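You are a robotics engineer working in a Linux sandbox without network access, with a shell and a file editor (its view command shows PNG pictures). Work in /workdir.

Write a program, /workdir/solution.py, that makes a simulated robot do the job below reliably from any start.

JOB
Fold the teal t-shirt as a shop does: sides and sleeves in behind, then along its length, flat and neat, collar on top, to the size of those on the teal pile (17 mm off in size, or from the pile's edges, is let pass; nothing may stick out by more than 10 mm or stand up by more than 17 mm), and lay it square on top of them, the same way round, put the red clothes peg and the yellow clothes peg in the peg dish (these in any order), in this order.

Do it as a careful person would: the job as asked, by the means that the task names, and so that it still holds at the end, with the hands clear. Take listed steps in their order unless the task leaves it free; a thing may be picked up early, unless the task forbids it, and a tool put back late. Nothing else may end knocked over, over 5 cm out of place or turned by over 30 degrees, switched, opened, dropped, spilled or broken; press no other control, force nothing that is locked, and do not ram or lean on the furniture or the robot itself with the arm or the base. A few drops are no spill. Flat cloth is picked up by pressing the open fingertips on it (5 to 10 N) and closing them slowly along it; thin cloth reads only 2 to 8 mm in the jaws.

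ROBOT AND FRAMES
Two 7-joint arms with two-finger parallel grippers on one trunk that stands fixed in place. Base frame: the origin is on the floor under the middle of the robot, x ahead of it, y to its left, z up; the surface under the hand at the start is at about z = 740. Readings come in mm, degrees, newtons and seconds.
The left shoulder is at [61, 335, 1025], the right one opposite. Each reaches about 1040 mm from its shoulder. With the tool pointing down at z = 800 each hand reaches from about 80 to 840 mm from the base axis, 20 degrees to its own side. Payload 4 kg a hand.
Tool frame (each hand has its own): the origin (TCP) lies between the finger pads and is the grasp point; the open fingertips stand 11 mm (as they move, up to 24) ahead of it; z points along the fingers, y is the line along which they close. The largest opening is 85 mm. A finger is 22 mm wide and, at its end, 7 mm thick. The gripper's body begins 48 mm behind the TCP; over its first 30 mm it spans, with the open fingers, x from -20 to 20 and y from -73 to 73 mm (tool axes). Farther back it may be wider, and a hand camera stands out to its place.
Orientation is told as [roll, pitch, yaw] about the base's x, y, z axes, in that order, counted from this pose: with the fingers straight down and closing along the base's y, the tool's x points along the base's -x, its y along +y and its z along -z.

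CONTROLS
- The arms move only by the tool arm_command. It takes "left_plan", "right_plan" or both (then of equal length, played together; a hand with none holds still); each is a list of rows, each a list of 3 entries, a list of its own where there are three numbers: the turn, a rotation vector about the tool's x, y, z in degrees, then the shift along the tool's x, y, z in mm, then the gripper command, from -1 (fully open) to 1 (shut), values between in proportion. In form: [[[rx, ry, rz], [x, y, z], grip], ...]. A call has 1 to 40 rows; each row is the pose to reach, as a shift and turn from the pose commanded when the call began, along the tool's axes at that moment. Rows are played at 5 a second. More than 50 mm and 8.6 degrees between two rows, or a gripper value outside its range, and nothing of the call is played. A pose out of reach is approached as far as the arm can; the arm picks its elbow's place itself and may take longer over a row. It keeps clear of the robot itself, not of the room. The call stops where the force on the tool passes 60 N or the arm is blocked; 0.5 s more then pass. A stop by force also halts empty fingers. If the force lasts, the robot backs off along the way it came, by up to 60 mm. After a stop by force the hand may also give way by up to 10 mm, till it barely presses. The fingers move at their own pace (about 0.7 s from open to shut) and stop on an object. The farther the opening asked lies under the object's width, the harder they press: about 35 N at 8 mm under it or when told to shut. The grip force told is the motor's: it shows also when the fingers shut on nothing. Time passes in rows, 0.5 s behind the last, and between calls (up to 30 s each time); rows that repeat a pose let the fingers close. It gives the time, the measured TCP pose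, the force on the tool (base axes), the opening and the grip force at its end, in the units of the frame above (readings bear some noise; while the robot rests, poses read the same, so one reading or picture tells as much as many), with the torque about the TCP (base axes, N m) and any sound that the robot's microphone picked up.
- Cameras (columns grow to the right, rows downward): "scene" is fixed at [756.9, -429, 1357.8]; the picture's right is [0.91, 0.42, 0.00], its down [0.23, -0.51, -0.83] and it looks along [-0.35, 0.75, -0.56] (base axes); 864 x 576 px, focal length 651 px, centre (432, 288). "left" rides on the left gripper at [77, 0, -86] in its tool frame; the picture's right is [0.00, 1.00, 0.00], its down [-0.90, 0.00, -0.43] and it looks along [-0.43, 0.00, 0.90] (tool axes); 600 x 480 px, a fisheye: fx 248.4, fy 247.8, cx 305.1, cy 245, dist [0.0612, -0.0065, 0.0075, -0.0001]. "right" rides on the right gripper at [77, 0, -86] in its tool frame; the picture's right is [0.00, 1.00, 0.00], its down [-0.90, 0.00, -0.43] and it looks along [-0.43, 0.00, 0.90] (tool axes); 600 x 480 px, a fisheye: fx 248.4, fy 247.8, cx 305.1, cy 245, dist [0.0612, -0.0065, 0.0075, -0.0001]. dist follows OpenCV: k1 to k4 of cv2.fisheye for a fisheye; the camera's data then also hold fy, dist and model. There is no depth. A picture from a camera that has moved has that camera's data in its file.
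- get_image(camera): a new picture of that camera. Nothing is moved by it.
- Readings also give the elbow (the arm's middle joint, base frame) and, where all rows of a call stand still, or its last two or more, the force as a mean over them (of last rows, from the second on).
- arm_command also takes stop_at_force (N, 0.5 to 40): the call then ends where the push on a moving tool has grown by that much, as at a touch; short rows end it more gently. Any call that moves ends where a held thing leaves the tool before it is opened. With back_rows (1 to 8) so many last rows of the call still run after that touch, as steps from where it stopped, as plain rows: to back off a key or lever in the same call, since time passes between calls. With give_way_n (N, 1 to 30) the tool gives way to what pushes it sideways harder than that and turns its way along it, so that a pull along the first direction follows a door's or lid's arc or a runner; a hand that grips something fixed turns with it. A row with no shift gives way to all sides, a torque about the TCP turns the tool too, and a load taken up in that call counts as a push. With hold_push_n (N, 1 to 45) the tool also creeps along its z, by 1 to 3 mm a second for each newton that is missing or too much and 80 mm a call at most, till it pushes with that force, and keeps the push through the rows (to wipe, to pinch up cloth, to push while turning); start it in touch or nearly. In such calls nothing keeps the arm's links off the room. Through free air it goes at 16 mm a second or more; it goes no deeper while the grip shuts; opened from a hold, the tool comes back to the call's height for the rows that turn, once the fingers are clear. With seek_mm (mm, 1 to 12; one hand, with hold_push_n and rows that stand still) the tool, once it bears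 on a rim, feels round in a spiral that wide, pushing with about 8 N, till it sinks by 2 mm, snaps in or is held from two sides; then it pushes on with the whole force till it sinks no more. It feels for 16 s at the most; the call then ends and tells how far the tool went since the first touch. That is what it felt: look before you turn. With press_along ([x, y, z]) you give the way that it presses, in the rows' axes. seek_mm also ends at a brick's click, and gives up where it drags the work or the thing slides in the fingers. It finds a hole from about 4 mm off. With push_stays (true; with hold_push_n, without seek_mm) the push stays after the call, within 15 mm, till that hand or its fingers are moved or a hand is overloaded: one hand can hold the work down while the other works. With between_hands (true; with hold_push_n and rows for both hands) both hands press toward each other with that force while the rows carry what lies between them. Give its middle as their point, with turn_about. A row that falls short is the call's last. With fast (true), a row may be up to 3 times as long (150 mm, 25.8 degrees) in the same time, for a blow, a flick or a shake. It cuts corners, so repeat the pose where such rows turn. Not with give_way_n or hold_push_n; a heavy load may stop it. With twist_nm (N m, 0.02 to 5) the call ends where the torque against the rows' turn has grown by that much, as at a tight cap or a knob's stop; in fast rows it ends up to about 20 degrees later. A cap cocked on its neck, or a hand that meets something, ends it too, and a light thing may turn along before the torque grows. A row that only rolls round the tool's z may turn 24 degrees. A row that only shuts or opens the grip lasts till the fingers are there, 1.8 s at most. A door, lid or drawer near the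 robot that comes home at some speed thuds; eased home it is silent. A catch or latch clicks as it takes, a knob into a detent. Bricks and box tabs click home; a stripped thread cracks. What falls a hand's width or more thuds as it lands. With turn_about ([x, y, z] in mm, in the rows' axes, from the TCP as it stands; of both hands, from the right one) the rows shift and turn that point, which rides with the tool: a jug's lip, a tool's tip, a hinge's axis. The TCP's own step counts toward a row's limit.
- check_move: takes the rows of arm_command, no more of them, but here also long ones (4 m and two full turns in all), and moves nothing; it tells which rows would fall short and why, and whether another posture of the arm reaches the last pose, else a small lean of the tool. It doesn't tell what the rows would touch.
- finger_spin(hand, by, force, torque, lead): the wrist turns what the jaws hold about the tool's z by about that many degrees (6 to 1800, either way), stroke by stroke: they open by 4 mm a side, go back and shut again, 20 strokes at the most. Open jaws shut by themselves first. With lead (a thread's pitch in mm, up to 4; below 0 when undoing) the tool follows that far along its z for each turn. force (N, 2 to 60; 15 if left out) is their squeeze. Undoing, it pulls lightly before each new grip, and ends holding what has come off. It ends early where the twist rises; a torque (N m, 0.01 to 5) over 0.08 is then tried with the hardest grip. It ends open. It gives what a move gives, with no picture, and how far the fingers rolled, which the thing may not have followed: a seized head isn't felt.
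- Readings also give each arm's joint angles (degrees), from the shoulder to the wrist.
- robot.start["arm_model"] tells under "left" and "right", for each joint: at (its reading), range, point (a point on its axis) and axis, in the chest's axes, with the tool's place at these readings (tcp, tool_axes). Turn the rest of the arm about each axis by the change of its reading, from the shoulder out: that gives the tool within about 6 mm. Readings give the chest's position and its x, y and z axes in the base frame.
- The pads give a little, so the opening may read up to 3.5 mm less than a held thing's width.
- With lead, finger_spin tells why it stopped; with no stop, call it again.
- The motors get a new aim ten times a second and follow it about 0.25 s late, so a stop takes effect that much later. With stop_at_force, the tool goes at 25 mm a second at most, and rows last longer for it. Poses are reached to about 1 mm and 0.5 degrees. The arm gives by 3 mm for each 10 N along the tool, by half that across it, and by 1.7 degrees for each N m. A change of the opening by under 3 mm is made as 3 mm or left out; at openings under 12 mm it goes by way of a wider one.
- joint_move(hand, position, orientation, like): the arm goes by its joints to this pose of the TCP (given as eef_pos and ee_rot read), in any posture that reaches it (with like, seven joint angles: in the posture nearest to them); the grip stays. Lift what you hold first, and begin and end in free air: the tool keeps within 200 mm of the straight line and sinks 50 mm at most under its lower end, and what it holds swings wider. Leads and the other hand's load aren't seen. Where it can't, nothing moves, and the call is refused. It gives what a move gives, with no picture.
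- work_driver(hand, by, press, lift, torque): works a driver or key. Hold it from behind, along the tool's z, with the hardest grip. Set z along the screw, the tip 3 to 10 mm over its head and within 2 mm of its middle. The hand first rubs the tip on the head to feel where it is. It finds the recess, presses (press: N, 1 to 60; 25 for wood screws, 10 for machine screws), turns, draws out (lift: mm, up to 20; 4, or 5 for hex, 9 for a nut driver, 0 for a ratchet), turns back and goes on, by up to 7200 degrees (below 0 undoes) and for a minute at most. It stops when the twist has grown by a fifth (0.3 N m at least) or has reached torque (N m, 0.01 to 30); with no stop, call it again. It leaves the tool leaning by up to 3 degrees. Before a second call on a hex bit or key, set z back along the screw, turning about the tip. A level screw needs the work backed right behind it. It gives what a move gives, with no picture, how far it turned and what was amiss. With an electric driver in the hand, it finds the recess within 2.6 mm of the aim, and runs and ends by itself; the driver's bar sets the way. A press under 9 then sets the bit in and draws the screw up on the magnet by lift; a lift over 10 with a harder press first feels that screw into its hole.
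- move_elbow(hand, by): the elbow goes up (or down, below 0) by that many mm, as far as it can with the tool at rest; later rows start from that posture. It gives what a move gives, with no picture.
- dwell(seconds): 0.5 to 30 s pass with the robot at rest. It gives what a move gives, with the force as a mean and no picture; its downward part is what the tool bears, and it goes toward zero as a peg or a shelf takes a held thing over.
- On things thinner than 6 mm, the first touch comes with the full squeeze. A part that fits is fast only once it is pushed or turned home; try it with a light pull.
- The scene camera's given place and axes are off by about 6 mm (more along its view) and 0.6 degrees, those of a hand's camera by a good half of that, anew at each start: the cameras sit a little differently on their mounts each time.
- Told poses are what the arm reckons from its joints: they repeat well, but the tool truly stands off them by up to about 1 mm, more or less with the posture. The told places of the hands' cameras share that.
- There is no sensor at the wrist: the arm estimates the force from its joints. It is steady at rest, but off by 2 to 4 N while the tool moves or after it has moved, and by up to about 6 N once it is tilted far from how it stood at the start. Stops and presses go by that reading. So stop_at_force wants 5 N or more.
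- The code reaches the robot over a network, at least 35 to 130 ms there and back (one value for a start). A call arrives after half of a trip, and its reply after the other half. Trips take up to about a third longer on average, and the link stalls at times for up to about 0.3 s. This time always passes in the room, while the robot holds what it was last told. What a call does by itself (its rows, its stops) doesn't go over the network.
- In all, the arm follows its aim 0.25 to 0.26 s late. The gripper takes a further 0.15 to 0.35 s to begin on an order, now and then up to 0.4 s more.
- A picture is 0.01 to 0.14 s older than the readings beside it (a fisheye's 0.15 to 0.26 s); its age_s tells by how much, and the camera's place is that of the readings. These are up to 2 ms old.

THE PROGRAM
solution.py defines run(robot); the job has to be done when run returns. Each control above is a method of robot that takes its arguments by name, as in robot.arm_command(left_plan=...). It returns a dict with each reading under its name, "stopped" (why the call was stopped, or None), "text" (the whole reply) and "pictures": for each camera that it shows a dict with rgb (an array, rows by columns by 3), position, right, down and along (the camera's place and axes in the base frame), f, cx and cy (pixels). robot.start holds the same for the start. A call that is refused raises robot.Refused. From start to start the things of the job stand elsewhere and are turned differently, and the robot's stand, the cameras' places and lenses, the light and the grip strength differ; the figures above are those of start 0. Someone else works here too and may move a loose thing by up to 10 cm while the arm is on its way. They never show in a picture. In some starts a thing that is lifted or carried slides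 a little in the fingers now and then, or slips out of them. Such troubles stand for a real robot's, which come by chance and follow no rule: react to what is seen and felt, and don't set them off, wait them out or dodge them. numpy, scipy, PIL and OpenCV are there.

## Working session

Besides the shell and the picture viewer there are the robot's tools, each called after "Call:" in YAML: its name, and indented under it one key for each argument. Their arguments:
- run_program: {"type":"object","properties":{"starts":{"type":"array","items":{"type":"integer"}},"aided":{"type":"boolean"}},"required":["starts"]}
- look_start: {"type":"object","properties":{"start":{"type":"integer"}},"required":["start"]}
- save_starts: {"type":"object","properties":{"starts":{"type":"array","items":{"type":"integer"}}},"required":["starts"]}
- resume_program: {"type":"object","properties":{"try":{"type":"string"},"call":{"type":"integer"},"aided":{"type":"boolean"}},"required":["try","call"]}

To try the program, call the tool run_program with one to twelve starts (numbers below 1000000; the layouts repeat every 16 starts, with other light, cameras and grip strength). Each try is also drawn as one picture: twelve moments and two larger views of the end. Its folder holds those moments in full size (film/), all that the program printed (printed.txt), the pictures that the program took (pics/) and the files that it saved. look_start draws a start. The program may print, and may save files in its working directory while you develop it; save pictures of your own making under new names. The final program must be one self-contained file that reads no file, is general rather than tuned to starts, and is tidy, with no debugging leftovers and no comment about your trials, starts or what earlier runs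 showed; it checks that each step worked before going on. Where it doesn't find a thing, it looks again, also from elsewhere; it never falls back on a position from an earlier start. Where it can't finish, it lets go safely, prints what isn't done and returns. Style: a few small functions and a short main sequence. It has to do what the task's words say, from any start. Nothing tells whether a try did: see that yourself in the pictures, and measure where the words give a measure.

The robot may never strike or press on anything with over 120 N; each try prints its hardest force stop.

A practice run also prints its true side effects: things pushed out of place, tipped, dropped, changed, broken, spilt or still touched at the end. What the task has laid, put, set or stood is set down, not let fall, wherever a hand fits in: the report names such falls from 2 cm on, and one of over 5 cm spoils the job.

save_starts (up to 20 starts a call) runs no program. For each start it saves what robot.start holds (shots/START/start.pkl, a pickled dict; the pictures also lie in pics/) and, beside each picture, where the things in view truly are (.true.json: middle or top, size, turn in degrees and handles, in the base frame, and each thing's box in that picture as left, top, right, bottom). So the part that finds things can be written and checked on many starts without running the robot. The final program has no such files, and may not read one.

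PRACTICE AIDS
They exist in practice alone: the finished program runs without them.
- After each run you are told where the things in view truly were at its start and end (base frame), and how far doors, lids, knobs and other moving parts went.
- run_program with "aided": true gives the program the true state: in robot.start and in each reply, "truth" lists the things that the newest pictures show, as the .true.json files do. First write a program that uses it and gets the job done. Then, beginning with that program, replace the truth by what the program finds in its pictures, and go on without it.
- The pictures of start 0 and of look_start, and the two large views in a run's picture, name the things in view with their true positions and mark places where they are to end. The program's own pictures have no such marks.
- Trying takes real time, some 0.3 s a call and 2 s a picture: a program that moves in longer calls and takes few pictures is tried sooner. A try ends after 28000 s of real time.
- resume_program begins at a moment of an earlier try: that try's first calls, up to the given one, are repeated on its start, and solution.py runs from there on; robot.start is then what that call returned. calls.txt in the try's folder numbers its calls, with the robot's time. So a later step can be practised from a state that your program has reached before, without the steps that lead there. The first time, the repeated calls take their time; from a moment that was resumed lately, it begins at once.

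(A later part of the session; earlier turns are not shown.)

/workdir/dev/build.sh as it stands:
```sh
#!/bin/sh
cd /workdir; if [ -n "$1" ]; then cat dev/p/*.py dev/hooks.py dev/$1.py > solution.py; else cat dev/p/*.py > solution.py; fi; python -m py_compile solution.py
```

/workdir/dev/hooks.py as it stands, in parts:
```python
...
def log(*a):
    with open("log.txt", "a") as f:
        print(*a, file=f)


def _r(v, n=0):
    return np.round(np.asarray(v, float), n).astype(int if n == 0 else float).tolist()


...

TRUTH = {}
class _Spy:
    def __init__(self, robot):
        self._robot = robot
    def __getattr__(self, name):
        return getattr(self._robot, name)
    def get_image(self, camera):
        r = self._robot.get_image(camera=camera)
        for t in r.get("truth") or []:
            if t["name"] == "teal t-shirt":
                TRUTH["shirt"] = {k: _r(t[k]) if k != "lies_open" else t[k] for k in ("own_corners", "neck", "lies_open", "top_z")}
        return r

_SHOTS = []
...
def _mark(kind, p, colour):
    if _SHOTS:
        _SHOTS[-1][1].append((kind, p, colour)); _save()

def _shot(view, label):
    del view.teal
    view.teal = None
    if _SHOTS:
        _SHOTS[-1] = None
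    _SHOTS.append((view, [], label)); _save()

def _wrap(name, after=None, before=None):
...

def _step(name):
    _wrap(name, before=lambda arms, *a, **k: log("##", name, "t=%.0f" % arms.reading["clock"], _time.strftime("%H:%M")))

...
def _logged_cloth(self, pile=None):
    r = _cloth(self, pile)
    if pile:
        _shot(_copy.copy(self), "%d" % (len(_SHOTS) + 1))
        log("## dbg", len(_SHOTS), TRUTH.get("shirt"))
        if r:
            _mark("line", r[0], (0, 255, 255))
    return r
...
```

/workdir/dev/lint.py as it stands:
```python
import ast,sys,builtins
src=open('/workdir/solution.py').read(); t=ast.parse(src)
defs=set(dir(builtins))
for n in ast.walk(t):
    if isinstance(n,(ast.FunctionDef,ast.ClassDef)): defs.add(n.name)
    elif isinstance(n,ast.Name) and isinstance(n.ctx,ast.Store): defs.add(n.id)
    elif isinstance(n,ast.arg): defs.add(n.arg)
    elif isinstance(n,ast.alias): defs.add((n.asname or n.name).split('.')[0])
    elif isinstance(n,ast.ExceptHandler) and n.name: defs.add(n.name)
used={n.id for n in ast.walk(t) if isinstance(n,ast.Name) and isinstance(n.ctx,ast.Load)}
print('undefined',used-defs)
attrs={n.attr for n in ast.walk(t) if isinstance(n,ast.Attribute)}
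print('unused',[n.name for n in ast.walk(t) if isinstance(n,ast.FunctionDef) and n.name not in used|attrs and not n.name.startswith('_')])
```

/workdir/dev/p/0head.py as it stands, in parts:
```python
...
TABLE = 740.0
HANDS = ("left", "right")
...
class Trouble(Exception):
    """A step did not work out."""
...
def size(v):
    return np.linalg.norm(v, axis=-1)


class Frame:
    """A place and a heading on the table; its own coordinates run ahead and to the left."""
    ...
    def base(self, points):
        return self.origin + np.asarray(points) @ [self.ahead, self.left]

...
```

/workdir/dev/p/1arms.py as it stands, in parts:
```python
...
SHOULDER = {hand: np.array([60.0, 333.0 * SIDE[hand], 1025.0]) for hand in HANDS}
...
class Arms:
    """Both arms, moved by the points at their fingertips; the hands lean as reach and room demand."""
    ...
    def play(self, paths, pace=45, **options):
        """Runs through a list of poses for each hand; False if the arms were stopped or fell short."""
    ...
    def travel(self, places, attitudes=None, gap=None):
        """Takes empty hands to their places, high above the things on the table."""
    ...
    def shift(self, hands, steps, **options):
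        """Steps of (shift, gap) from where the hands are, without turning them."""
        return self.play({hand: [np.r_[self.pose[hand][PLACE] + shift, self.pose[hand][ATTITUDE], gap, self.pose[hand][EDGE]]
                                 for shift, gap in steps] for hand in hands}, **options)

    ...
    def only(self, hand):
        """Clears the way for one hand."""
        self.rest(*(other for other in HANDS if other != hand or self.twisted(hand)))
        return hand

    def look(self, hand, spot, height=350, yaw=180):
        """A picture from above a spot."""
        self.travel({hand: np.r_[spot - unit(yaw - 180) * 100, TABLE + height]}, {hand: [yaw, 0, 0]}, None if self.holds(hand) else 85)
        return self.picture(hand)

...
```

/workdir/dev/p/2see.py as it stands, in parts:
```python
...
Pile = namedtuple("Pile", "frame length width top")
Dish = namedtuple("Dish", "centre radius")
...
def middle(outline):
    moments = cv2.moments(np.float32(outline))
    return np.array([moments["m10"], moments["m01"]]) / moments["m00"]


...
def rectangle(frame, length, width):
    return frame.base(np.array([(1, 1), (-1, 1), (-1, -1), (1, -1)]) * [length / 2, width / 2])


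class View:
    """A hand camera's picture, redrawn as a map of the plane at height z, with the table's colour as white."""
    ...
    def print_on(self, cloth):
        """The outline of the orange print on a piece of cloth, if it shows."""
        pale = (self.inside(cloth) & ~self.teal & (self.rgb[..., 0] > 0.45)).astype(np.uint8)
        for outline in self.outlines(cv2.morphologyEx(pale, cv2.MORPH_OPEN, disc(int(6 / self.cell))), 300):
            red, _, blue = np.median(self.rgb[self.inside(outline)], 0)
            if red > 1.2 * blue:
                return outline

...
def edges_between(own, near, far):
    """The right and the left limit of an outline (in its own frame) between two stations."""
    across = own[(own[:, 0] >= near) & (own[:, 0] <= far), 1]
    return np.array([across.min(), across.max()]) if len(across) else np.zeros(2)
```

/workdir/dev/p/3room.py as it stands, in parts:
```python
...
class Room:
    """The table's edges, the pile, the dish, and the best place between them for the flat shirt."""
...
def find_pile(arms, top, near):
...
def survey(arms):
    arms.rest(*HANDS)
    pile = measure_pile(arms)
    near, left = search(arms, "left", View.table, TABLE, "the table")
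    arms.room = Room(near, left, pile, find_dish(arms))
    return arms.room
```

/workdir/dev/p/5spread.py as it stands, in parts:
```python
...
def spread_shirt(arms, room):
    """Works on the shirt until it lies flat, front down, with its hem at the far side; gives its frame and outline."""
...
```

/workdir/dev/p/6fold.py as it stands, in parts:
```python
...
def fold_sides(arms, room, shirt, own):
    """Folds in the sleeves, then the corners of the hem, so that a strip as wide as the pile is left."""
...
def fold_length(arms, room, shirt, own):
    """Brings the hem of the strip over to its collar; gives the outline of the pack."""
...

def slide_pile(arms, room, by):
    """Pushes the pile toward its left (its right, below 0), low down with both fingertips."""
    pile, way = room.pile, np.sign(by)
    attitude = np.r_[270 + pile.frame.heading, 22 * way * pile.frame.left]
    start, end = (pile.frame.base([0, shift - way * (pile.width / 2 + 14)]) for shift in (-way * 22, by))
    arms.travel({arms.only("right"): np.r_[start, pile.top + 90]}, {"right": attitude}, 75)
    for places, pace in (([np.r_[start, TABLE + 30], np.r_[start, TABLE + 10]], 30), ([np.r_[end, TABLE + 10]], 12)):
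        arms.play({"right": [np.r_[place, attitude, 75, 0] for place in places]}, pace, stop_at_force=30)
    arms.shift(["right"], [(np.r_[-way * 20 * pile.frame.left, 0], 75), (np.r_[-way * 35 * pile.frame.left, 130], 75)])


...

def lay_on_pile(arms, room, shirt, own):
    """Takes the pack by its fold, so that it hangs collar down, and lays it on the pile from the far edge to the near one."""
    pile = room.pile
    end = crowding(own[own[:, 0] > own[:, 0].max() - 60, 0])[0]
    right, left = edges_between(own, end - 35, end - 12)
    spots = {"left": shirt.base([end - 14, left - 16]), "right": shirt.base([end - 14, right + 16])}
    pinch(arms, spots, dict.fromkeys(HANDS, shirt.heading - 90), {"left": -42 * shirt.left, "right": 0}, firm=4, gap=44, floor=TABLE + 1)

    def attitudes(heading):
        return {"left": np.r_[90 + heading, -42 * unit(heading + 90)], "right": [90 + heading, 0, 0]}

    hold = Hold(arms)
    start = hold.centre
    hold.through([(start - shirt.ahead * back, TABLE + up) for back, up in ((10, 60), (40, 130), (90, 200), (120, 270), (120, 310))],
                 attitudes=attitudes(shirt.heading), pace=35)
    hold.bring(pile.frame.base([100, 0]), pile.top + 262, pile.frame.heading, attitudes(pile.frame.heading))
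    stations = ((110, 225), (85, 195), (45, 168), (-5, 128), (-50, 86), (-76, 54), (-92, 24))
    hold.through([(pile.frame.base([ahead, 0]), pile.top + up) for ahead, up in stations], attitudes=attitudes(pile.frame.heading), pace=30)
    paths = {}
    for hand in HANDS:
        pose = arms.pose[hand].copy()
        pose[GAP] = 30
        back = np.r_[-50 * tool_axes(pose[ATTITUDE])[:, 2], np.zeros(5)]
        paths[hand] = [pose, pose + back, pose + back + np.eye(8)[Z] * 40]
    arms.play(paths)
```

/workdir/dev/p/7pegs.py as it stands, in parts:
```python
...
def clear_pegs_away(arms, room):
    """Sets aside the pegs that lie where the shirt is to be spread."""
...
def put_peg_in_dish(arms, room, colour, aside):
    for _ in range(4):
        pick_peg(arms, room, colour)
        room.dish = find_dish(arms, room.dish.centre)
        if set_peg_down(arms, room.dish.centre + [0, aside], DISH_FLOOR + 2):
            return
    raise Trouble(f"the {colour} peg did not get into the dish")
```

Call:
run_program:
  starts: [9,11,14,13]
  aided: true

```text
start 9: the program ran to its end; ended at 75 s after 35 calls; force stops 0; side effects: none; picture: runs/026_start9/film.png
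truly, at the start (base frame, mm): teal t-shirt middle [614.0, -313.0, 766.0], its own corners (two of the hem, then the upper outer ends) [[630.0, -324.0, 741.0], [610.0, -260.0, 741.0], [597.0, -220.0, 745.0], [662.0, -400.0, 741.0]], the middle of its top edge [639.0, -201.0, 741.0], 24% lying open; clothes peg middle [472.0, -68.0, 747.0], turned 143.0 degrees; dish top [652.0, 130.0, 747.0], turned -69.0 degrees; clothes peg middle [524.0, 135.0, 747.0], turned -99.0 degrees; peg dish middle [652.0, 130.0, 761.0], turned -69.0 degrees
truly, at the end (base frame, mm): teal t-shirt middle [614.0, -313.0, 766.0], its own corners (two of the hem, then the upper outer ends) [[630.0, -324.0, 741.0], [610.0, -260.0, 741.0], [597.0, -220.0, 745.0], [662.0, -400.0, 741.0]], the middle of its top edge [639.0, -201.0, 741.0], 24% lying open; clothes peg middle [472.0, -68.0, 747.0], turned 143.0 degrees; dish top [652.0, 130.0, 747.0], turned -69.0 degrees; clothes peg middle [524.0, 135.0, 747.0], turned -99.0 degrees; folded teal t-shirt middle [573.0, -638.0, 792.0], turned -116.0 degrees; folded teal t-shirt middle [578.0, -633.0, 771.0], turned -115.0 degrees; folded teal t-shirt middle [576.0, -629.0, 750.0], turned -116.0 degrees

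start 11: the program ran to its end; ended at 77 s after 35 calls; force stops 0; side effects: none; picture: runs/026_start11/film.png
truly, at the start (base frame, mm): teal t-shirt middle [425.0, -211.0, 766.0], its own corners (two of the hem, then the upper outer ends) [[443.0, -214.0, 741.0], [400.0, -163.0, 741.0], [372.0, -132.0, 745.0], [503.0, -271.0, 741.0]], the middle of its top edge [404.0, -98.0, 741.0], 24% lying open; clothes peg middle [279.0, 66.0, 747.0], turned -66.0 degrees; dish top [484.0, 90.0, 747.0], turned -106.0 degrees; clothes peg middle [384.0, 235.0, 747.0], turned -26.0 degrees; peg dish middle [484.0, 90.0, 761.0], turned -106.0 degrees
truly, at the end (base frame, mm): teal t-shirt middle [425.0, -211.0, 766.0], its own corners (two of the hem, then the upper outer ends) [[443.0, -214.0, 741.0], [400.0, -163.0, 741.0], [372.0, -132.0, 745.0], [503.0, -271.0, 741.0]], the middle of its top edge [404.0, -98.0, 741.0], 24% lying open; clothes peg middle [279.0, 66.0, 747.0], turned -66.0 degrees; dish top [484.0, 90.0, 747.0], turned -106.0 degrees; clothes peg middle [384.0, 235.0, 747.0], turned -26.0 degrees; folded teal t-shirt middle [482.0, -646.0, 792.0], turned -59.0 degrees; folded teal t-shirt middle [485.0, -645.0, 771.0], turned -59.0 degrees; folded teal t-shirt middle [482.0, -649.0, 750.0], turned -59.0 degrees

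start 14: the program ran to its end; ended at 79 s after 35 calls; force stops 0; side effects: none; picture: runs/026_start14/film.png
truly, at the start (base frame, mm): teal t-shirt middle [531.0, -285.0, 766.0], its own corners (two of the hem, then the upper outer ends) [[549.0, -290.0, 741.0], [509.0, -236.0, 741.0], [484.0, -203.0, 745.0], [604.0, -351.0, 741.0]], the middle of its top edge [518.0, -171.0, 741.0], 24% lying open; clothes peg middle [537.0, -11.0, 747.0], turned -150.0 degrees; dish top [623.0, 127.0, 747.0], turned -55.0 degrees; clothes peg middle [300.0, 86.0, 747.0], turned 128.0 degrees; peg dish middle [623.0, 127.0, 761.0], turned -55.0 degrees; folded teal t-shirt middle [488.0, -633.0, 792.0], turned -94.0 degrees
truly, at the end (base frame, mm): teal t-shirt middle [531.0, -285.0, 766.0], its own corners (two of the hem, then the upper outer ends) [[549.0, -290.0, 741.0], [509.0, -236.0, 741.0], [484.0, -203.0, 745.0], [604.0, -351.0, 741.0]], the middle of its top edge [518.0, -171.0, 741.0], 24% lying open; clothes peg middle [537.0, -11.0, 747.0], turned -150.0 degrees; dish top [623.0, 127.0, 747.0], turned -55.0 degrees; clothes peg middle [300.0, 86.0, 747.0], turned 128.0 degrees; folded teal t-shirt middle [485.0, -635.0, 792.0], turned -96.0 degrees; folded teal t-shirt middle [491.0, -635.0, 771.0], turned -95.0 degrees; folded teal t-shirt middle [488.0, -635.0, 750.0], turned -96.0 degrees

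start 13: the program ran to its end; ended at 85 s after 36 calls; force stops 0; side effects: none; picture: runs/026_start13/film.png
truly, at the start (base frame, mm): teal t-shirt middle [448.0, -93.0, 766.0], its own corners (two of the hem, then the upper outer ends) [[466.0, -101.0, 741.0], [435.0, -42.0, 741.0], [414.0, -5.0, 745.0], [511.0, -170.0, 741.0]], the middle of its top edge [453.0, 21.0, 741.0], 24% lying open; clothes peg middle [454.0, 168.0, 747.0], turned -66.0 degrees; dish top [575.0, 176.0, 747.0], turned -102.0 degrees; clothes peg middle [517.0, 357.0, 747.0], turned 8.0 degrees; peg dish middle [575.0, 176.0, 761.0], turned -102.0 degrees; folded teal t-shirt middle [547.0, -396.0, 792.0], turned -63.0 degrees; folded teal t-shirt middle [549.0, -394.0, 771.0], turned -62.0 degrees; folded teal t-shirt middle [548.0, -402.0, 750.0], turned -64.0 degrees
truly, at the end (base frame, mm): teal t-shirt middle [448.0, -93.0, 766.0], its own corners (two of the hem, then the upper outer ends) [[466.0, -101.0, 741.0], [435.0, -42.0, 741.0], [414.0, -5.0, 745.0], [511.0, -170.0, 741.0]], the middle of its top edge [453.0, 21.0, 741.0], 24% lying open; clothes peg middle [454.0, 168.0, 747.0], turned -66.0 degrees; dish top [575.0, 176.0, 747.0], turned -102.0 degrees; clothes peg middle [517.0, 357.0, 747.0], turned 8.0 degrees; folded teal t-shirt middle [545.0, -401.0, 792.0], turned -65.0 degrees; folded teal t-shirt middle [548.0, -399.0, 771.0], turned -64.0 degrees; folded teal t-shirt middle [545.0, -400.0, 750.0], turned -65.0 degrees; peg dish middle [575.0, 176.0, 761.0], turned -102.0 degrees
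```

```bash
cd /workdir; for k in 9 11 14 13; do echo "=== $k"; grep -E '^##|!!|  >' runs/026_start$k/log.txt | cut -c1-190; done; grep -A8 -m1 '## slide' runs/026_start9/log.txt | cut -c1-150; head -3 runs/026_start13/log.txt | cut -c1-150; grep -E ' L ' runs/026_start13/log.txt | tail -1
```

```text
=== 9
## room near 350 left 342 pile [577.3, -640.5, -24.6, 223.1, 183.0, 790.8] dish [652, 132, 69] hem [810, -151, 0] lane [14, -341] cam [3.0, -3.9]
## slide_pile t=31 21:24
## pile [-3.5, 65.7, 1.8, 223.0, 184.0, 790.8]
## slide_pile t=56 21:25
     > stopped in row 3 (right hand): the held thing left the tool; the commanded pose is now the measured one
     !! NOT ARRIVED stopped in row 3 (right hand): the held thing left the tool; the commanded pose is now the measured one
## pile [-4.0, 3.4, -1.8, 222.8, 183.0, 790.8]
## need 390
=== 11
## room near 206 left 388 pile [467.1, -631.3, 29.5, 220.2, 181.0, 798.7] dish [488, 93, 68] hem [750, -236, 0] lane [-56, -426] cam [0.7, -0.8]
## slide_pile t=30 21:24
     > right hand out of reach, approached as far as the arm can: row 4 (row 4: joint 4 at its end (1 is at the shoulder); short by 10.0 mm and 1.0 degrees)
     !! NOT ARRIVED None
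     > stopped in row 3 (right hand): the held thing left the tool; the commanded pose is now the measured one
     !! NOT ARRIVED stopped in row 3 (right hand): the held thing left the tool; the commanded pose is now the measured one
## pile [3.6, 44.2, 3.6, 221.2, 184.0, 798.7]
## slide_pile t=54 21:25
## pile [6.3, -17.9, 0.9, 219.2, 180.0, 798.7]
## need 40
=== 14
## room near 246 left 340 pile [490.0, -631.9, -5.1, 217.4, 179.0, 809.0] dish [622, 126, 69] hem [750, -157, 0] lane [8, -347] cam [-1.2, -1.1]
## slide_pile t=31 21:24
## pile [-2.4, 65.1, 1.1, 217.4, 179.0, 809.0]
## slide_pile t=57 21:25
## pile [-3.3, -2.2, -1.9, 217.1, 179.0, 809.0]
## need 150
=== 13
## room near 252 left 494 pile [547.2, -395.1, 27.0, 220.9, 182.0, 788.0] dish [579, 182, 68] hem [750, -70, 0] lane [65, -220] cam [4.1, -1.5]
## slide_pile t=36 21:24
## pile [-2.3, 64.7, 1.0, 220.1, 182.0, 788.0]
## slide_pile t=62 21:25
## pile [-3.5, -3.5, -2.5, 221.4, 182.0, 788.0]
## need 0
## slide_pile t=31 21:24
  34.4 L n10 [440, 480, 1020, 180, 0, 0, 85, 0] err 0.8 w 85.2 F [1, -2, 0] j [-29, 15, -9, 92, 2, 73, 19] real 3
  38.2 R n12 [524, -757, 881, 245, 9, 20, 75, 0] err 0.2 w 75.2 F [0, -2, -1] j [-60, 64, -30, 37, 5, 91, 109] real 3
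  44.1 R n5 [524, -757, 750, 245, 9, 20, 75, 0] err 0.5 w 75.2 F [-1, -2, -2] j [-61, 71, -28, 45, 7, 76, 112] real 5
  48.3 R n8 [563, -673, 750, 245, 9, 20, 75, 0] err 2.0 w 75.6 F [-2, -4, 2] j [-57, 66, -29, 58, 6, 66, 105] real 8
  50.5 R n4 [548, -705, 880, 245, 9, 20, 75, 0] err 0.5 w 75.2 F [-1, -1, -1] j [-58, 59, -30, 48, 4, 83, 105] real 2
  53.6 R n12 [506, -577, 1130, 180, 0, 0, 85, 0] err 1.2 w 85.2 F [1, -1, -1] j [-35, 29, -12, 52, 6, 100, 25] real 2
  56.0 R n4 [501, -579, 1080, 180, 0, 0, 85, 0] err 0.3 w 85.2 F [0, -1, 0] j [-36, 28, -12, 62, 5, 90, 26] real 1
## pile [-3.5, 65.7, 1.8, 223.0, 184.0, 790.8]
  12.7 R n24 [440, -480, 1020, 180, 0, 0, 85, 0] err 0.8 w 85.1 F [-1, 0, 1] j [-13, 15, 11, 92, -3, 74, 25] real 5
  14.8 R n7 [460, -370, 1130, 180, 0, 0, 85, 0] err 0.6 w 85.1 F [1, -1, 1] j [-1, 12, 6, 76, -1, 92, 7] real 2
  18.0 R n12 [513, -560, 1080, 253, 0, 0, 85, 0] err 0.7 w 85.1 F [-1, -2, 0] j [-27, 28, 0, 62, 0, 91, 100] real 3
  38.6 L n10 [440, 480, 1020, 180, 0, 0, 85, 0] err 1.6 w 85.1 F [0, -1, 0] j [-19, 15, 4, 92, -1, 73, 22] real 2
```

View /workdir/runs/026_start9/film.png

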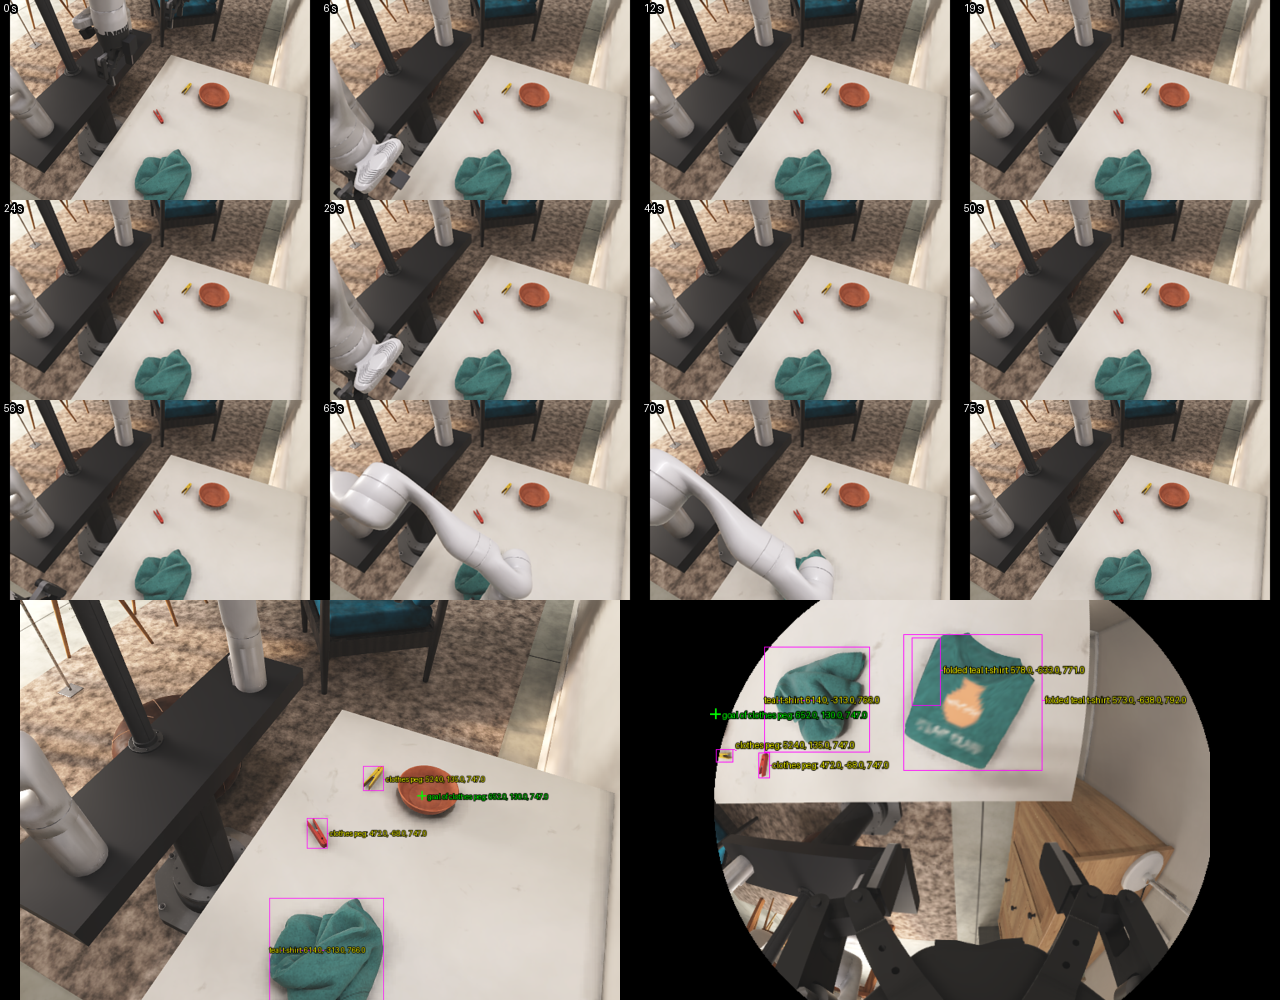

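```bash
cd /workdir; python - <<'E'
p='dev/p/6fold.py'; s=open(p).read()
i=s.index('def slide_pile'); j=s.index('def lay_on_pile')
s=s[:i]+'''def slide_pile(arms, room, goal):
    """Pushes the pile sideways to a spot, low down with both fingertips, and measures it anew."""
    pile = room.pile
    ahead, left = pile.frame.own(goal)
    side, slant = np.sign(left), np.clip(ahead / abs(left), -0.6, 0.6)
    way = slant * pile.frame.ahead + side * pile.frame.left
    touch = pile.frame.origin - way * pile.width / 2 - side * pile.frame.left * 10
    start, end = touch - side * pile.frame.left * 26, touch + way * abs(left)
    attitude = np.r_[270 + pile.frame.heading, 13 * side * pile.frame.left]
    arms.travel({arms.only("right"): np.r_[start, pile.top + 90]}, {"right": attitude}, 66)
    arms.play({"right": [np.r_[start, TABLE + 90, attitude, 66, 0]]})
    if arms.play({"right": [np.r_[start, TABLE + 9, attitude, 66, 0]]}, stop_at_force=12):
        arms.play({"right": [np.r_[spot, TABLE + 9, attitude, 66, 0] for spot in (touch, end)]}, stop_at_force=30)
    arms.shift(["right"], [((0, 0, 0), 80), (np.r_[-side * 25 * pile.frame.left, 0], 80)])
    arms.shift(["right"], [(np.r_[-side * 20 * pile.frame.left, 130], 80)])
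    room.pile = pile._replace(frame=find_pile(arms, pile.top, goal).frame)


def beyond_reach(spot, pile):
    """How far the far corner of the pile, were it at this spot, lies beyond the left hand's easy reach."""
    return size(Frame(spot, pile.frame.heading).base([100, 74]) - SHOULDER["left"][:2]) - 950


def bring_pile_near(arms, room):
    for _ in range(3):
        frame = room.pile.frame
        if beyond_reach(frame.origin, room.pile) < 0:
            return
        ahead, left = frame.own(SHOULDER["left"][:2])
        spots = (frame.base([np.clip(ahead / left, -0.5, 0.5) * by, by]) for by in range(0, 1000, 5))
        slide_pile(arms, room, next(spot for spot in spots if beyond_reach(spot, room.pile) < -20))


def put_pile_back(arms, room, home):
    for _ in range(3):
        if abs(room.pile.frame.own(home)[1]) > 12:
            slide_pile(arms, room, home)
    if size(room.pile.frame.origin - home) > 40:
        raise Trouble("the pile is not back at its place")


'''+s[j:]
open(p,'w').write(s)
p='dev/hooks.py'; s=open(p).read()
s=s.replace('''for k in ("own_corners", "neck", "lies_open", "top_z")}''','''for k in ("own_corners", "neck", "top_z", "corners") if k in t}
                TRUTH["raw"] = t''')
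s=s.replace('''log("## dbg", len(_SHOTS), TRUTH.get("shirt"))''','''log("## dbg", len(_SHOTS), "call", CALLS[0]); log("   truth", TRUTH.get("shirt"))''')
s=s.replace('''    def __getattr__(self, name):
        return getattr(self._robot, name)
    def get_image(self, camera):
''','''    def __getattr__(self, name):
        if name in ("arm_command", "joint_move"):
            CALLS[0] += 1
        if name == "joint_move":
            log("## joint_move")
        return getattr(self._robot, name)
    def get_image(self, camera):
        CALLS[0] += 1
''').replace('TRUTH = {}\n','TRUTH, CALLS = {}, [0]\n')
s=s.replace('''log("##", name, "t=%.0f" % arms.reading["clock"], _time.strftime("%H:%M"))''','''(log("##", name, "t=%.0f" % arms.reading["clock"], "call", CALLS[0], _time.strftime("%H:%M")), _keep(name, arms, a))''')
s=s.replace('''def _step(name):''','''def _keep(name, arms, a):
    import pickle
    plain = lambda v: ("F", v.origin, v.heading) if isinstance(v, Frame) else v
    room = arms.room
    if room and name in ("spread_shirt", "fold_sides", "fold_length", "lay_on_pile", "put_peg_in_dish", "lay_by_hem"):
        pickle.dump(dict(pose=arms.pose, cam=arms.camera_offset, room=(room.near, room.left, plain(room.pile.frame), tuple(room.pile[1:]), tuple(room.dish)), hem=plain(room.hem),
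                         args=[plain(v) for v in a[1:]]), open("state_%03d_%s.pkl" % (CALLS[0], name), "wb"))

def _restore(robot, state):
    arms = Arms(_Spy(robot))
    arms.pose, arms.camera_offset = state["pose"], state["cam"]
    full = lambda v: Frame(v[1], v[2]) if isinstance(v, tuple) and len(v) == 3 and isinstance(v[0], str) else v
    near, left, frame, rest, dish = state["room"]
    arms.room = Room(near, left, Pile(full(frame), *rest), Dish(*dish))
    arms.room.hem = full(state["hem"])
    return arms, arms.room, [full(v) for v in state["args"]]

def _step(name):''')
s+='''
def _folds_info(own, arms, room, shirt, z):
    lo, hi = own[:, 0].min(), own[:, 0].max()
    log("## folds a", _r([lo, hi]), "edges", _r([edges_between(own, a - 5, a + 5) for a in np.linspace(lo + 30, hi - 15, 6)]))
    if "raw" in TRUTH:
        log("##   true", {k: _r(shirt.own(np.array(TRUTH["raw"][k])[..., :2])) for k in ("own_corners", "neck")}, "top", TRUTH["raw"]["top_z"])
_wrap("see_folds", after=_folds_info)

def _on_pile(arms, room):
    pile = room.pile
    view = View(arms.look(arms.only("right"), pile.frame.origin, 340), pile.frame.origin, pile.top + 12, 200, 1.0)
    cloths = view.cloth()
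    mark = view.print_on(cloths[0])
    own = pile.frame.own(cloths[0])
    log("## on pile a", _r([own[:, 0].min(), own[:, 0].max()]), "edges", _r([edges_between(own, a - 5, a + 5) for a in (-95, -50, 0, 50, 90)]), "print", None if mark is None else _r(pile.frame.own(middle(mark))))
    if "raw" in TRUTH:
        log("##   true", {k: _r(pile.frame.own(np.array(TRUTH["raw"][k])[..., :2])) for k in ("corners", "own_corners", "neck") if k in TRUTH["raw"]}, "top", TRUTH["raw"]["top_z"])
    _shot(view, "pile"); _mark("line", rectangle(pile.frame, pile.length, pile.width), (0, 0, 255))
'''
open(p,'w').write(s)
E
cat > dev/e18.py <<'E'

def run(robot):
    arms = Arms(_Spy(robot))
    room = survey(arms)
    clear_pegs_away(arms, room)
    n = [0]
    def limit(*a, **k):
        n[0] += 1
        if n[0] > 9:
            raise SystemExit
    _wrap("find_hem", after=limit)
    try:
        shirt, cloth = spread_shirt(arms, room)
        strip = fold_sides(arms, room, shirt, shirt.own(cloth))
        pack = fold_length(arms, room, shirt, strip)
        home = room.pile.frame.origin
        bring_pile_near(arms, room)
        lay_on_pile(arms, room, shirt, pack)
        _on_pile(arms, room)
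        put_pile_back(arms, room, home)
        put_peg_in_dish(arms, room, "red", -15)
        put_peg_in_dish(arms, room, "yellow", 15)
        arms.rest(*HANDS)
    except (SystemExit, Trouble) as e:
        log("## gave up", e)
    log("## end", arms.reading["clock"], _time.strftime("%H:%M"))
E
dev/build.sh e18; python dev/lint.py
```

```text
undefined set()
unused ['depth_in']
```

Call:
run_program:
  starts: [0,1,2,5,7,9,11,13]
  aided: true

```text
start 0: the program ran to its end; ended at 374 s after 137 calls; force stops 0; side effects: none; picture: runs/027_start0/film.png
truly, at the start (base frame, mm): teal t-shirt middle [601.0, -22.0, 766.0], its own corners (two of the hem, then the upper outer ends) [[615.0, -34.0, 741.0], [604.0, 31.0, 741.0], [597.0, 73.0, 745.0], [636.0, -114.0, 741.0]], the middle of its top edge [642.0, 86.0, 741.0], 24% lying open; clothes peg middle [497.0, 387.0, 747.0], turned -79.0 degrees; dish top [694.0, 419.0, 747.0], turned -52.0 degrees; clothes peg middle [419.0, 441.0, 747.0], turned 128.0 degrees
truly, at the end (base frame, mm): teal t-shirt middle [544.0, -310.0, 816.0], its own corners (two of the hem, then the upper outer ends) [[661.0, -296.0, 809.0], [611.0, -402.0, 808.0], [559.0, -377.0, 815.0], [592.0, -262.0, 813.0]], the middle of its top edge [643.0, -350.0, 804.0], 27% lying open; clothes peg middle [692.0, 403.0, 754.0], turned -2.0 degrees; dish top [694.0, 419.0, 747.0], turned -52.0 degrees; clothes peg middle [695.0, 434.0, 756.0], turned -178.0 degrees; folded teal t-shirt middle [571.0, -325.0, 792.0], turned -113.0 degrees; folded teal t-shirt middle [576.0, -321.0, 771.0], turned -112.0 degrees; folded teal t-shirt middle [568.0, -323.0, 750.0], turned -115.0 degrees; peg dish middle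 [694.0, 419.0, 761.0], turned -52.0 degrees

start 1: the program ran to its end; ended at 492 s after 165 calls; force stops 0; side effects: sh peg yellow on the floor; sh tee is still touched; picture: runs/027_start1/film.png
truly, at the start (base frame, mm): teal t-shirt middle [646.0, -252.0, 766.0], its own corners (two of the hem, then the upper outer ends) [[665.0, -251.0, 741.0], [611.0, -212.0, 741.0], [576.0, -188.0, 745.0], [736.0, -292.0, 741.0]], the middle of its top edge [599.0, -147.0, 741.0], 24% lying open; clothes peg middle [550.0, -60.0, 747.0], turned -25.0 degrees; dish top [741.0, 118.0, 747.0], turned -108.0 degrees; clothes peg middle [525.0, 164.0, 747.0], turned -98.0 degrees; peg dish middle [741.0, 118.0, 761.0], turned -108.0 degrees; folded teal t-shirt middle [616.0, -579.0, 792.0], turned -71.0 degrees; folded teal t-shirt middle [620.0, -574.0, 771.0], turned -70.0 degrees; folded teal t-shirt middle [617.0, -580.0, 750.0], turned -73.0 degrees
truly, at the end (base frame, mm): teal t-shirt middle [433.0, 490.0, 787.0], its own corners (two of the hem, then the upper outer ends) [[437.0, 425.0, 546.0], [394.0, 424.0, 688.0], [416.0, 473.0, 1014.0], [380.0, 507.0, 617.0]], the middle of its top edge [368.0, 449.0, 870.0], 11% lying open; clothes peg middle [637.0, 227.0, 747.0], turned -21.0 degrees; dish top [741.0, 118.0, 747.0], turned -108.0 degrees; clothes peg middle [409.0, 366.0, 12.0], turned -85.0 degrees; folded teal t-shirt middle [616.0, -579.0, 792.0], turned -71.0 degrees; folded teal t-shirt middle [620.0, -574.0, 771.0], turned -70.0 degrees; folded teal t-shirt middle [617.0, -580.0, 750.0], turned -73.0 degrees

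start 2: the program ran to its end; ended at 331 s after 119 calls; force stops 0; side effects: none; picture: runs/027_start2/film.png
truly, at the start (base frame, mm): teal t-shirt middle [566.0, 77.0, 766.0], its own corners (two of the hem, then the upper outer ends) [[585.0, 78.0, 741.0], [531.0, 117.0, 741.0], [497.0, 142.0, 745.0], [656.0, 36.0, 741.0]], the middle of its top edge [520.0, 182.0, 741.0], 24% lying open; clothes peg middle [453.0, 376.0, 747.0], turned 45.0 degrees; dish top [643.0, 417.0, 747.0], turned -53.0 degrees; clothes peg middle [417.0, 499.0, 747.0], turned 130.0 degrees; peg dish middle [643.0, 417.0, 761.0], turned -53.0 degrees
truly, at the end (base frame, mm): teal t-shirt middle [646.0, -272.0, 817.0], its own corners (two of the hem, then the upper outer ends) [[729.0, -214.0, 807.0], [729.0, -327.0, 811.0], [667.0, -319.0, 811.0], [687.0, -242.0, 809.0]], the middle of its top edge [760.0, -294.0, 804.0], 28% lying open; clothes peg middle [642.0, 398.0, 754.0], turned 0.0 degrees; dish top [644.0, 415.0, 747.0], turned -55.0 degrees; clothes peg middle [647.0, 429.0, 754.0], turned 176.0 degrees; peg dish middle [644.0, 415.0, 761.0], turned -55.0 degrees; folded teal t-shirt middle [667.0, -279.0, 792.0], turned -92.0 degrees; folded teal t-shirt middle [673.0, -275.0, 771.0], turned -91.0 degrees; folded teal t-shirt middle [667.0, -283.0, 750.0], turned -94.0 degrees

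start 5: the program ran to its end; ended at 367 s after 150 calls; force stops 0; side effects: none; picture: runs/027_start5/film.png
truly, at the start (base frame, mm): teal t-shirt middle [416.0, 34.0, 766.0], its own corners (two of the hem, then the upper outer ends) [[433.0, 27.0, 741.0], [403.0, 86.0, 741.0], [384.0, 124.0, 745.0], [478.0, -43.0, 741.0]], the middle of its top edge [423.0, 149.0, 741.0], 24% lying open; clothes peg middle [282.0, 321.0, 747.0], turned 61.0 degrees; dish top [422.0, 362.0, 747.0], turned -57.0 degrees; clothes peg middle [311.0, 523.0, 747.0], turned -28.0 degrees; peg dish middle [422.0, 362.0, 761.0], turned -57.0 degrees
truly, at the end (base frame, mm): teal t-shirt middle [400.0, -342.0, 817.0], its own corners (two of the hem, then the upper outer ends) [[489.0, -341.0, 814.0], [435.0, -436.0, 807.0], [418.0, -388.0, 814.0], [449.0, -309.0, 816.0]], the middle of its top edge [512.0, -384.0, 804.0], 28% lying open; clothes peg middle [424.0, 349.0, 754.0], turned -1.0 degrees; dish top [422.0, 362.0, 747.0], turned -57.0 degrees; clothes peg middle [423.0, 378.0, 756.0], turned -1.0 degrees; folded teal t-shirt middle [425.0, -359.0, 792.0], turned -116.0 degrees; folded teal t-shirt middle [431.0, -353.0, 771.0], turned -114.0 degrees; folded teal t-shirt middle [423.0, -356.0, 750.0], turned -117.0 degrees; peg dish middle [422.0, 362.0, 761.0], turned -57.0 degrees

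start 7: the program ran to its end; ended at 411 s after 161 calls; force stops 0; side effects: none; picture: runs/027_start7/film.png
truly, at the start (base frame, mm): teal t-shirt middle [392.0, 24.0, 766.0], its own corners (two of the hem, then the upper outer ends) [[411.0, 24.0, 741.0], [358.0, 65.0, 741.0], [324.0, 90.0, 745.0], [481.0, -19.0, 741.0]], the middle of its top edge [348.0, 130.0, 741.0], 24% lying open; clothes peg middle [343.0, 257.0, 747.0], turned 159.0 degrees; dish top [588.0, 356.0, 747.0], turned -92.0 degrees; clothes peg middle [329.0, 536.0, 747.0], turned 33.0 degrees; peg dish middle [588.0, 356.0, 761.0], turned -92.0 degrees
truly, at the end (base frame, mm): teal t-shirt middle [422.0, -363.0, 817.0], its own corners (two of the hem, then the upper outer ends) [[519.0, -314.0, 805.0], [510.0, -416.0, 811.0], [426.0, -407.0, 812.0], [469.0, -327.0, 812.0]], the middle of its top edge [532.0, -387.0, 804.0], 26% lying open; clothes peg middle [588.0, 336.0, 754.0], turned 179.0 degrees; dish top [588.0, 352.0, 747.0], turned -93.0 degrees; clothes peg middle [588.0, 365.0, 754.0], turned 0.0 degrees; folded teal t-shirt middle [453.0, -368.0, 792.0], turned -96.0 degrees; folded teal t-shirt middle [458.0, -368.0, 771.0], turned -95.0 degrees; folded teal t-shirt middle [452.0, -376.0, 750.0], turned -98.0 degrees; peg dish middle [588.0, 352.0, 761.0], turned -93.0 degrees

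start 9: the program ran to its end; ended at 492 s after 172 calls; force stops 0; side effects: none; picture: runs/027_start9/film.png
truly, at the start (base frame, mm): teal t-shirt middle [614.0, -313.0, 766.0], its own corners (two of the hem, then the upper outer ends) [[630.0, -324.0, 741.0], [610.0, -260.0, 741.0], [597.0, -220.0, 745.0], [662.0, -400.0, 741.0]], the middle of its top edge [639.0, -201.0, 741.0], 24% lying open; clothes peg middle [472.0, -68.0, 747.0], turned 143.0 degrees; dish top [652.0, 130.0, 747.0], turned -69.0 degrees; clothes peg middle [524.0, 135.0, 747.0], turned -99.0 degrees; peg dish middle [652.0, 130.0, 761.0], turned -69.0 degrees
truly, at the end (base frame, mm): teal t-shirt middle [616.0, -213.0, 747.0], its own corners (two of the hem, then the upper outer ends) [[433.0, -9.0, 750.0], [742.0, 4.0, 748.0], [736.0, -347.0, 741.0], [407.0, -349.0, 743.0]], the middle of its top edge [649.0, -369.0, 742.0], 79% lying open; clothes peg middle [418.0, 171.0, 747.0], turned -180.0 degrees; dish top [652.0, 130.0, 747.0], turned -69.0 degrees; clothes peg middle [529.0, 211.0, 747.0], turned 0.0 degrees

start 11: the program ran to its end; ended at 573 s after 198 calls; force stops 0; side effects: none; picture: runs/027_start11/film.png
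truly, at the start (base frame, mm): teal t-shirt middle [425.0, -211.0, 766.0], its own corners (two of the hem, then the upper outer ends) [[443.0, -214.0, 741.0], [400.0, -163.0, 741.0], [372.0, -132.0, 745.0], [503.0, -271.0, 741.0]], the middle of its top edge [404.0, -98.0, 741.0], 24% lying open; clothes peg middle [279.0, 66.0, 747.0], turned -66.0 degrees; dish top [484.0, 90.0, 747.0], turned -106.0 degrees; clothes peg middle [384.0, 235.0, 747.0], turned -26.0 degrees; peg dish middle [484.0, 90.0, 761.0], turned -106.0 degrees
truly, at the end (base frame, mm): teal t-shirt middle [570.0, -329.0, 748.0], its own corners (two of the hem, then the upper outer ends) [[798.0, -403.0, 741.0], [611.0, -270.0, 742.0], [313.0, -361.0, 748.0], [687.0, -166.0, 741.0]], the middle of its top edge [443.0, -239.0, 743.0], 55% lying open; clothes peg middle [279.0, 66.0, 747.0], turned -66.0 degrees; dish top [484.0, 90.0, 747.0], turned -106.0 degrees; clothes peg middle [384.0, 235.0, 747.0], turned -26.0 degrees

start 13: the program ran to its end; ended at 415 s after 143 calls; force stops 0; side effects: sh tee is still touched; picture: runs/027_start13/film.png
truly, at the start (base frame, mm): teal t-shirt middle [448.0, -93.0, 766.0], its own corners (two of the hem, then the upper outer ends) [[466.0, -101.0, 741.0], [435.0, -42.0, 741.0], [414.0, -5.0, 745.0], [511.0, -170.0, 741.0]], the middle of its top edge [453.0, 21.0, 741.0], 24% lying open; clothes peg middle [454.0, 168.0, 747.0], turned -66.0 degrees; dish top [575.0, 176.0, 747.0], turned -102.0 degrees; clothes peg middle [517.0, 357.0, 747.0], turned 8.0 degrees; peg dish middle [575.0, 176.0, 761.0], turned -102.0 degrees; folded teal t-shirt middle [547.0, -396.0, 792.0], turned -63.0 degrees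; folded teal t-shirt middle [549.0, -394.0, 771.0], turned -62.0 degrees; folded teal t-shirt middle [548.0, -402.0, 750.0], turned -64.0 degrees
truly, at the end (base frame, mm): teal t-shirt middle [462.0, -61.0, 758.0], its own corners (two of the hem, then the upper outer ends) [[368.0, -70.0, 780.0], [551.0, 12.0, 788.0], [443.0, -111.0, 752.0], [469.0, -28.0, 758.0]], the middle of its top edge [353.0, -68.0, 742.0], 24% lying open; clothes peg middle [441.0, 249.0, 747.0], turned 0.0 degrees; dish top [575.0, 176.0, 747.0], turned -102.0 degrees; clothes peg middle [517.0, 357.0, 747.0], turned 8.0 degrees; peg dish middle [575.0, 176.0, 761.0], turned -102.0 degrees; folded teal t-shirt middle [549.0, -394.0, 771.0], turned -62.0 degrees; folded teal t-shirt middle [547.0, -396.0, 792.0], turned -63.0 degrees; folded teal t-shirt middle [548.0, -402.0, 750.0], turned -64.0 degrees
```

```bash
cd /workdir; for k in 0 2 5 7; do echo "=== $k"; grep -E '^##|!!|  >' runs/027_start$k/log.txt | grep -v -E '## (dbg|pick_peg|room|hem|put_peg)' | sed -n '/flat True/,$p' | cut -c1-230; done; python - <<'E'
import glob,cv2,numpy as np
rows=[]
for k in (0,2,5,7):
    fs=sorted(glob.glob(f'runs/027_start{k}/dbg_*.png'))[-5:]
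    ims=[]
    for f in fs:
        im=cv2.imread(f); c=70 if im.shape[0]==440 else 30; ims.append(cv2.resize(im[c:-c,c:-c],(330,330),interpolation=cv2.INTER_CUBIC))
    rows.append(np.hstack(ims))
cv2.imwrite('pics/m.png',np.vstack(rows))
E
```

```text
=== 0
## flat True length 427 body [[-152, 161], [-157, 162], [-162, 161]] neck [-79, 63] chest [-201, 189]
## fold_sides t=189 call 69 21:44
## folds a [-422, -1] edges [[-80, 84], [-87, 85], [-91, 83], [-100, 102], [-126, 136], [-127, 131]]
##   true {'own_corners': [[-36, 157], [-29, -142], [-338, -45], [-319, 63]], 'neck': [-410, -2]} top 775.0
## folds a [-422, 14] edges [[-82, 82], [-85, 84], [-77, 85], [-78, 89], [-76, 92], [-73, 96]]
##   true {'own_corners': [[-3, 38], [6, -16], [-334, -45], [-318, 63]], 'neck': [-409, -4]} top 774.0
## fold_length t=270 call 93 21:52
## folds a [-422, -206] edges [[-88, 88], [-87, 91], [-89, 91], [-90, 92], [-93, 89], [-93, 87]]
##   true {'own_corners': [[-413, 28], [-422, -30], [-331, -46], [-312, 61]], 'neck': [-402, -6]} top 780.0
## lay_on_pile t=298 call 100 21:54
## on pile a [-136, 103] edges [[-87, 91], [-88, 92], [-94, 98], [-94, 98], [-83, 79]] print [-25, 6]
##   true {'corners': [[70, 95], [-122, 85], [-122, -83], [73, -83]], 'own_corners': [[72, 62], [69, -55], [11, -53], [-5, 65]], 'neck': [77, 5]} top 839.0
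## end 374.1 21:59
=== 2
## flat True length 424 body [[-154, 148], [-156, 155], [-158, 159]] neck [-65, 67] chest [-190, 199]
## fold_sides t=142 call 51 21:40
## folds a [-421, -2] edges [[-86, 80], [-88, 80], [-88, 81], [-99, 87], [-133, 117], [-124, 109]]
##   true {'own_corners': [[-38, 156], [-24, -156], [-322, -43], [-308, 37]], 'neck': [-415, -10]} top 776.0
## folds a [-418, 11] edges [[-84, 81], [-86, 81], [-86, 79], [-81, 83], [-77, 85], [-69, 89]]
##   true {'own_corners': [[6, 35], [1, -28], [-320, -44], [-305, 37]], 'neck': [-413, -11]} top 772.0
## fold_length t=225 call 75 21:48
## folds a [-408, -206] edges [[-85, 81], [-88, 80], [-90, 81], [-89, 81], [-88, 82], [-89, 83]]
##   true {'own_corners': [[-414, 24], [-410, -40], [-317, -44], [-304, 34]], 'neck': [-407, -10]} top 786.0
## lay_on_pile t=253 call 82 21:51
## on pile a [-127, 107] edges [[-83, 95], [-86, 94], [-91, 101], [-92, 97], [-86, 89]] print [-10, -2]
##   true {'corners': [[92, 86], [-113, 86], [-115, -75], [83, -91]], 'own_corners': [[56, 65], [61, -48], [-1, -43], [16, 35]], 'neck': [91, -13]} top 840.0
## end 331.3 21:56
=== 5
## flat True length 430 body [[-162, 152], [-168, 148], [-174, 146]] neck [-82, 48] chest [-215, 185]
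## fold_sides t=186 call 82 21:42
## folds a [-428, -4] edges [[-80, 82], [-83, 82], [-83, 82], [-92, 85], [-114, 125], [-124, 121]]
##   true {'own_corners': [[-39, 160], [-23, -142], [-305, -21], [-329, 48]], 'neck': [-415, -1]} top 785.0
## folds a [-420, 14] edges [[-75, 87], [-83, 82], [-86, 79], [-85, 77], [-80, 70], [-69, 80]]
##   true {'own_corners': [[8, 14], [2, -13], [-301, -21], [-321, 50]], 'neck': [-410, 6]} top 787.0
## fold_length t=261 call 106 21:48
## folds a [-414, -202] edges [[-75, 85], [-79, 84], [-82, 82], [-86, 81], [-91, 81], [-92, 85]]
##   true {'own_corners': [[-401, 16], [-392, -15], [-300, -20], [-318, 52]], 'neck': [-408, 5]} top 785.0
## lay_on_pile t=290 call 113 21:51
## on pile a [-134, 107] edges [[-83, 93], [-93, 90], [-99, 92], [-85, 94], [-82, 76]] print [-9, 10]
##   true {'corners': [[83, 87], [-116, 87], [-113, -79], [87, -82]], 'own_corners': [[50, 44], [42, -65], [6, -29], [0, 56]], 'neck': [89, 15]} top 845.0
## joint_move
## end 366.9 21:56
=== 7
## flat True length 429 body [[-158, 160], [-159, 162], [-161, 162]] neck [-71, 75] chest [-203, 201]
## fold_sides t=223 call 93 21:45
## folds a [-432, 3] edges [[-82, 74], [-82, 80], [-84, 83], [-95, 89], [-133, 121], [-90, 114]]
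##   true {'own_corners': [[-32, 153], [-42, -158], [-308, -33], [-337, 40]], 'neck': [-416, -2]} top 786.0
## folds a [-430, 15] edges [[-82, 75], [-82, 81], [-83, 83], [-85, 83], [-83, 81], [-85, 79]]
##   true {'own_corners': [[1, 26], [2, -26], [-306, -34], [-335, 40]], 'neck': [-416, -2]} top 787.0
## fold_length t=306 call 117 21:53
## folds a [-421, -210] edges [[-83, 79], [-84, 78], [-86, 80], [-89, 81], [-90, 84], [-91, 87]]
##   true {'own_corners': [[-414, 23], [-413, -16], [-300, -36], [-328, 39]], 'neck': [-407, -2]} top 785.0
## lay_on_pile t=335 call 124 21:55
## on pile a [-132, 103] edges [[-86, 85], [-85, 89], [-89, 96], [-95, 96], [-82, 80]] print [-15, -3]
##   true {'corners': [[90, 67], [-122, 78], [-116, -80], [73, -90]], 'own_corners': [[61, 59], [63, -43], [-21, -43], [13, 41]], 'neck': [82, -12]} top 840.0
## joint_move
## end 411.0 21:59
```

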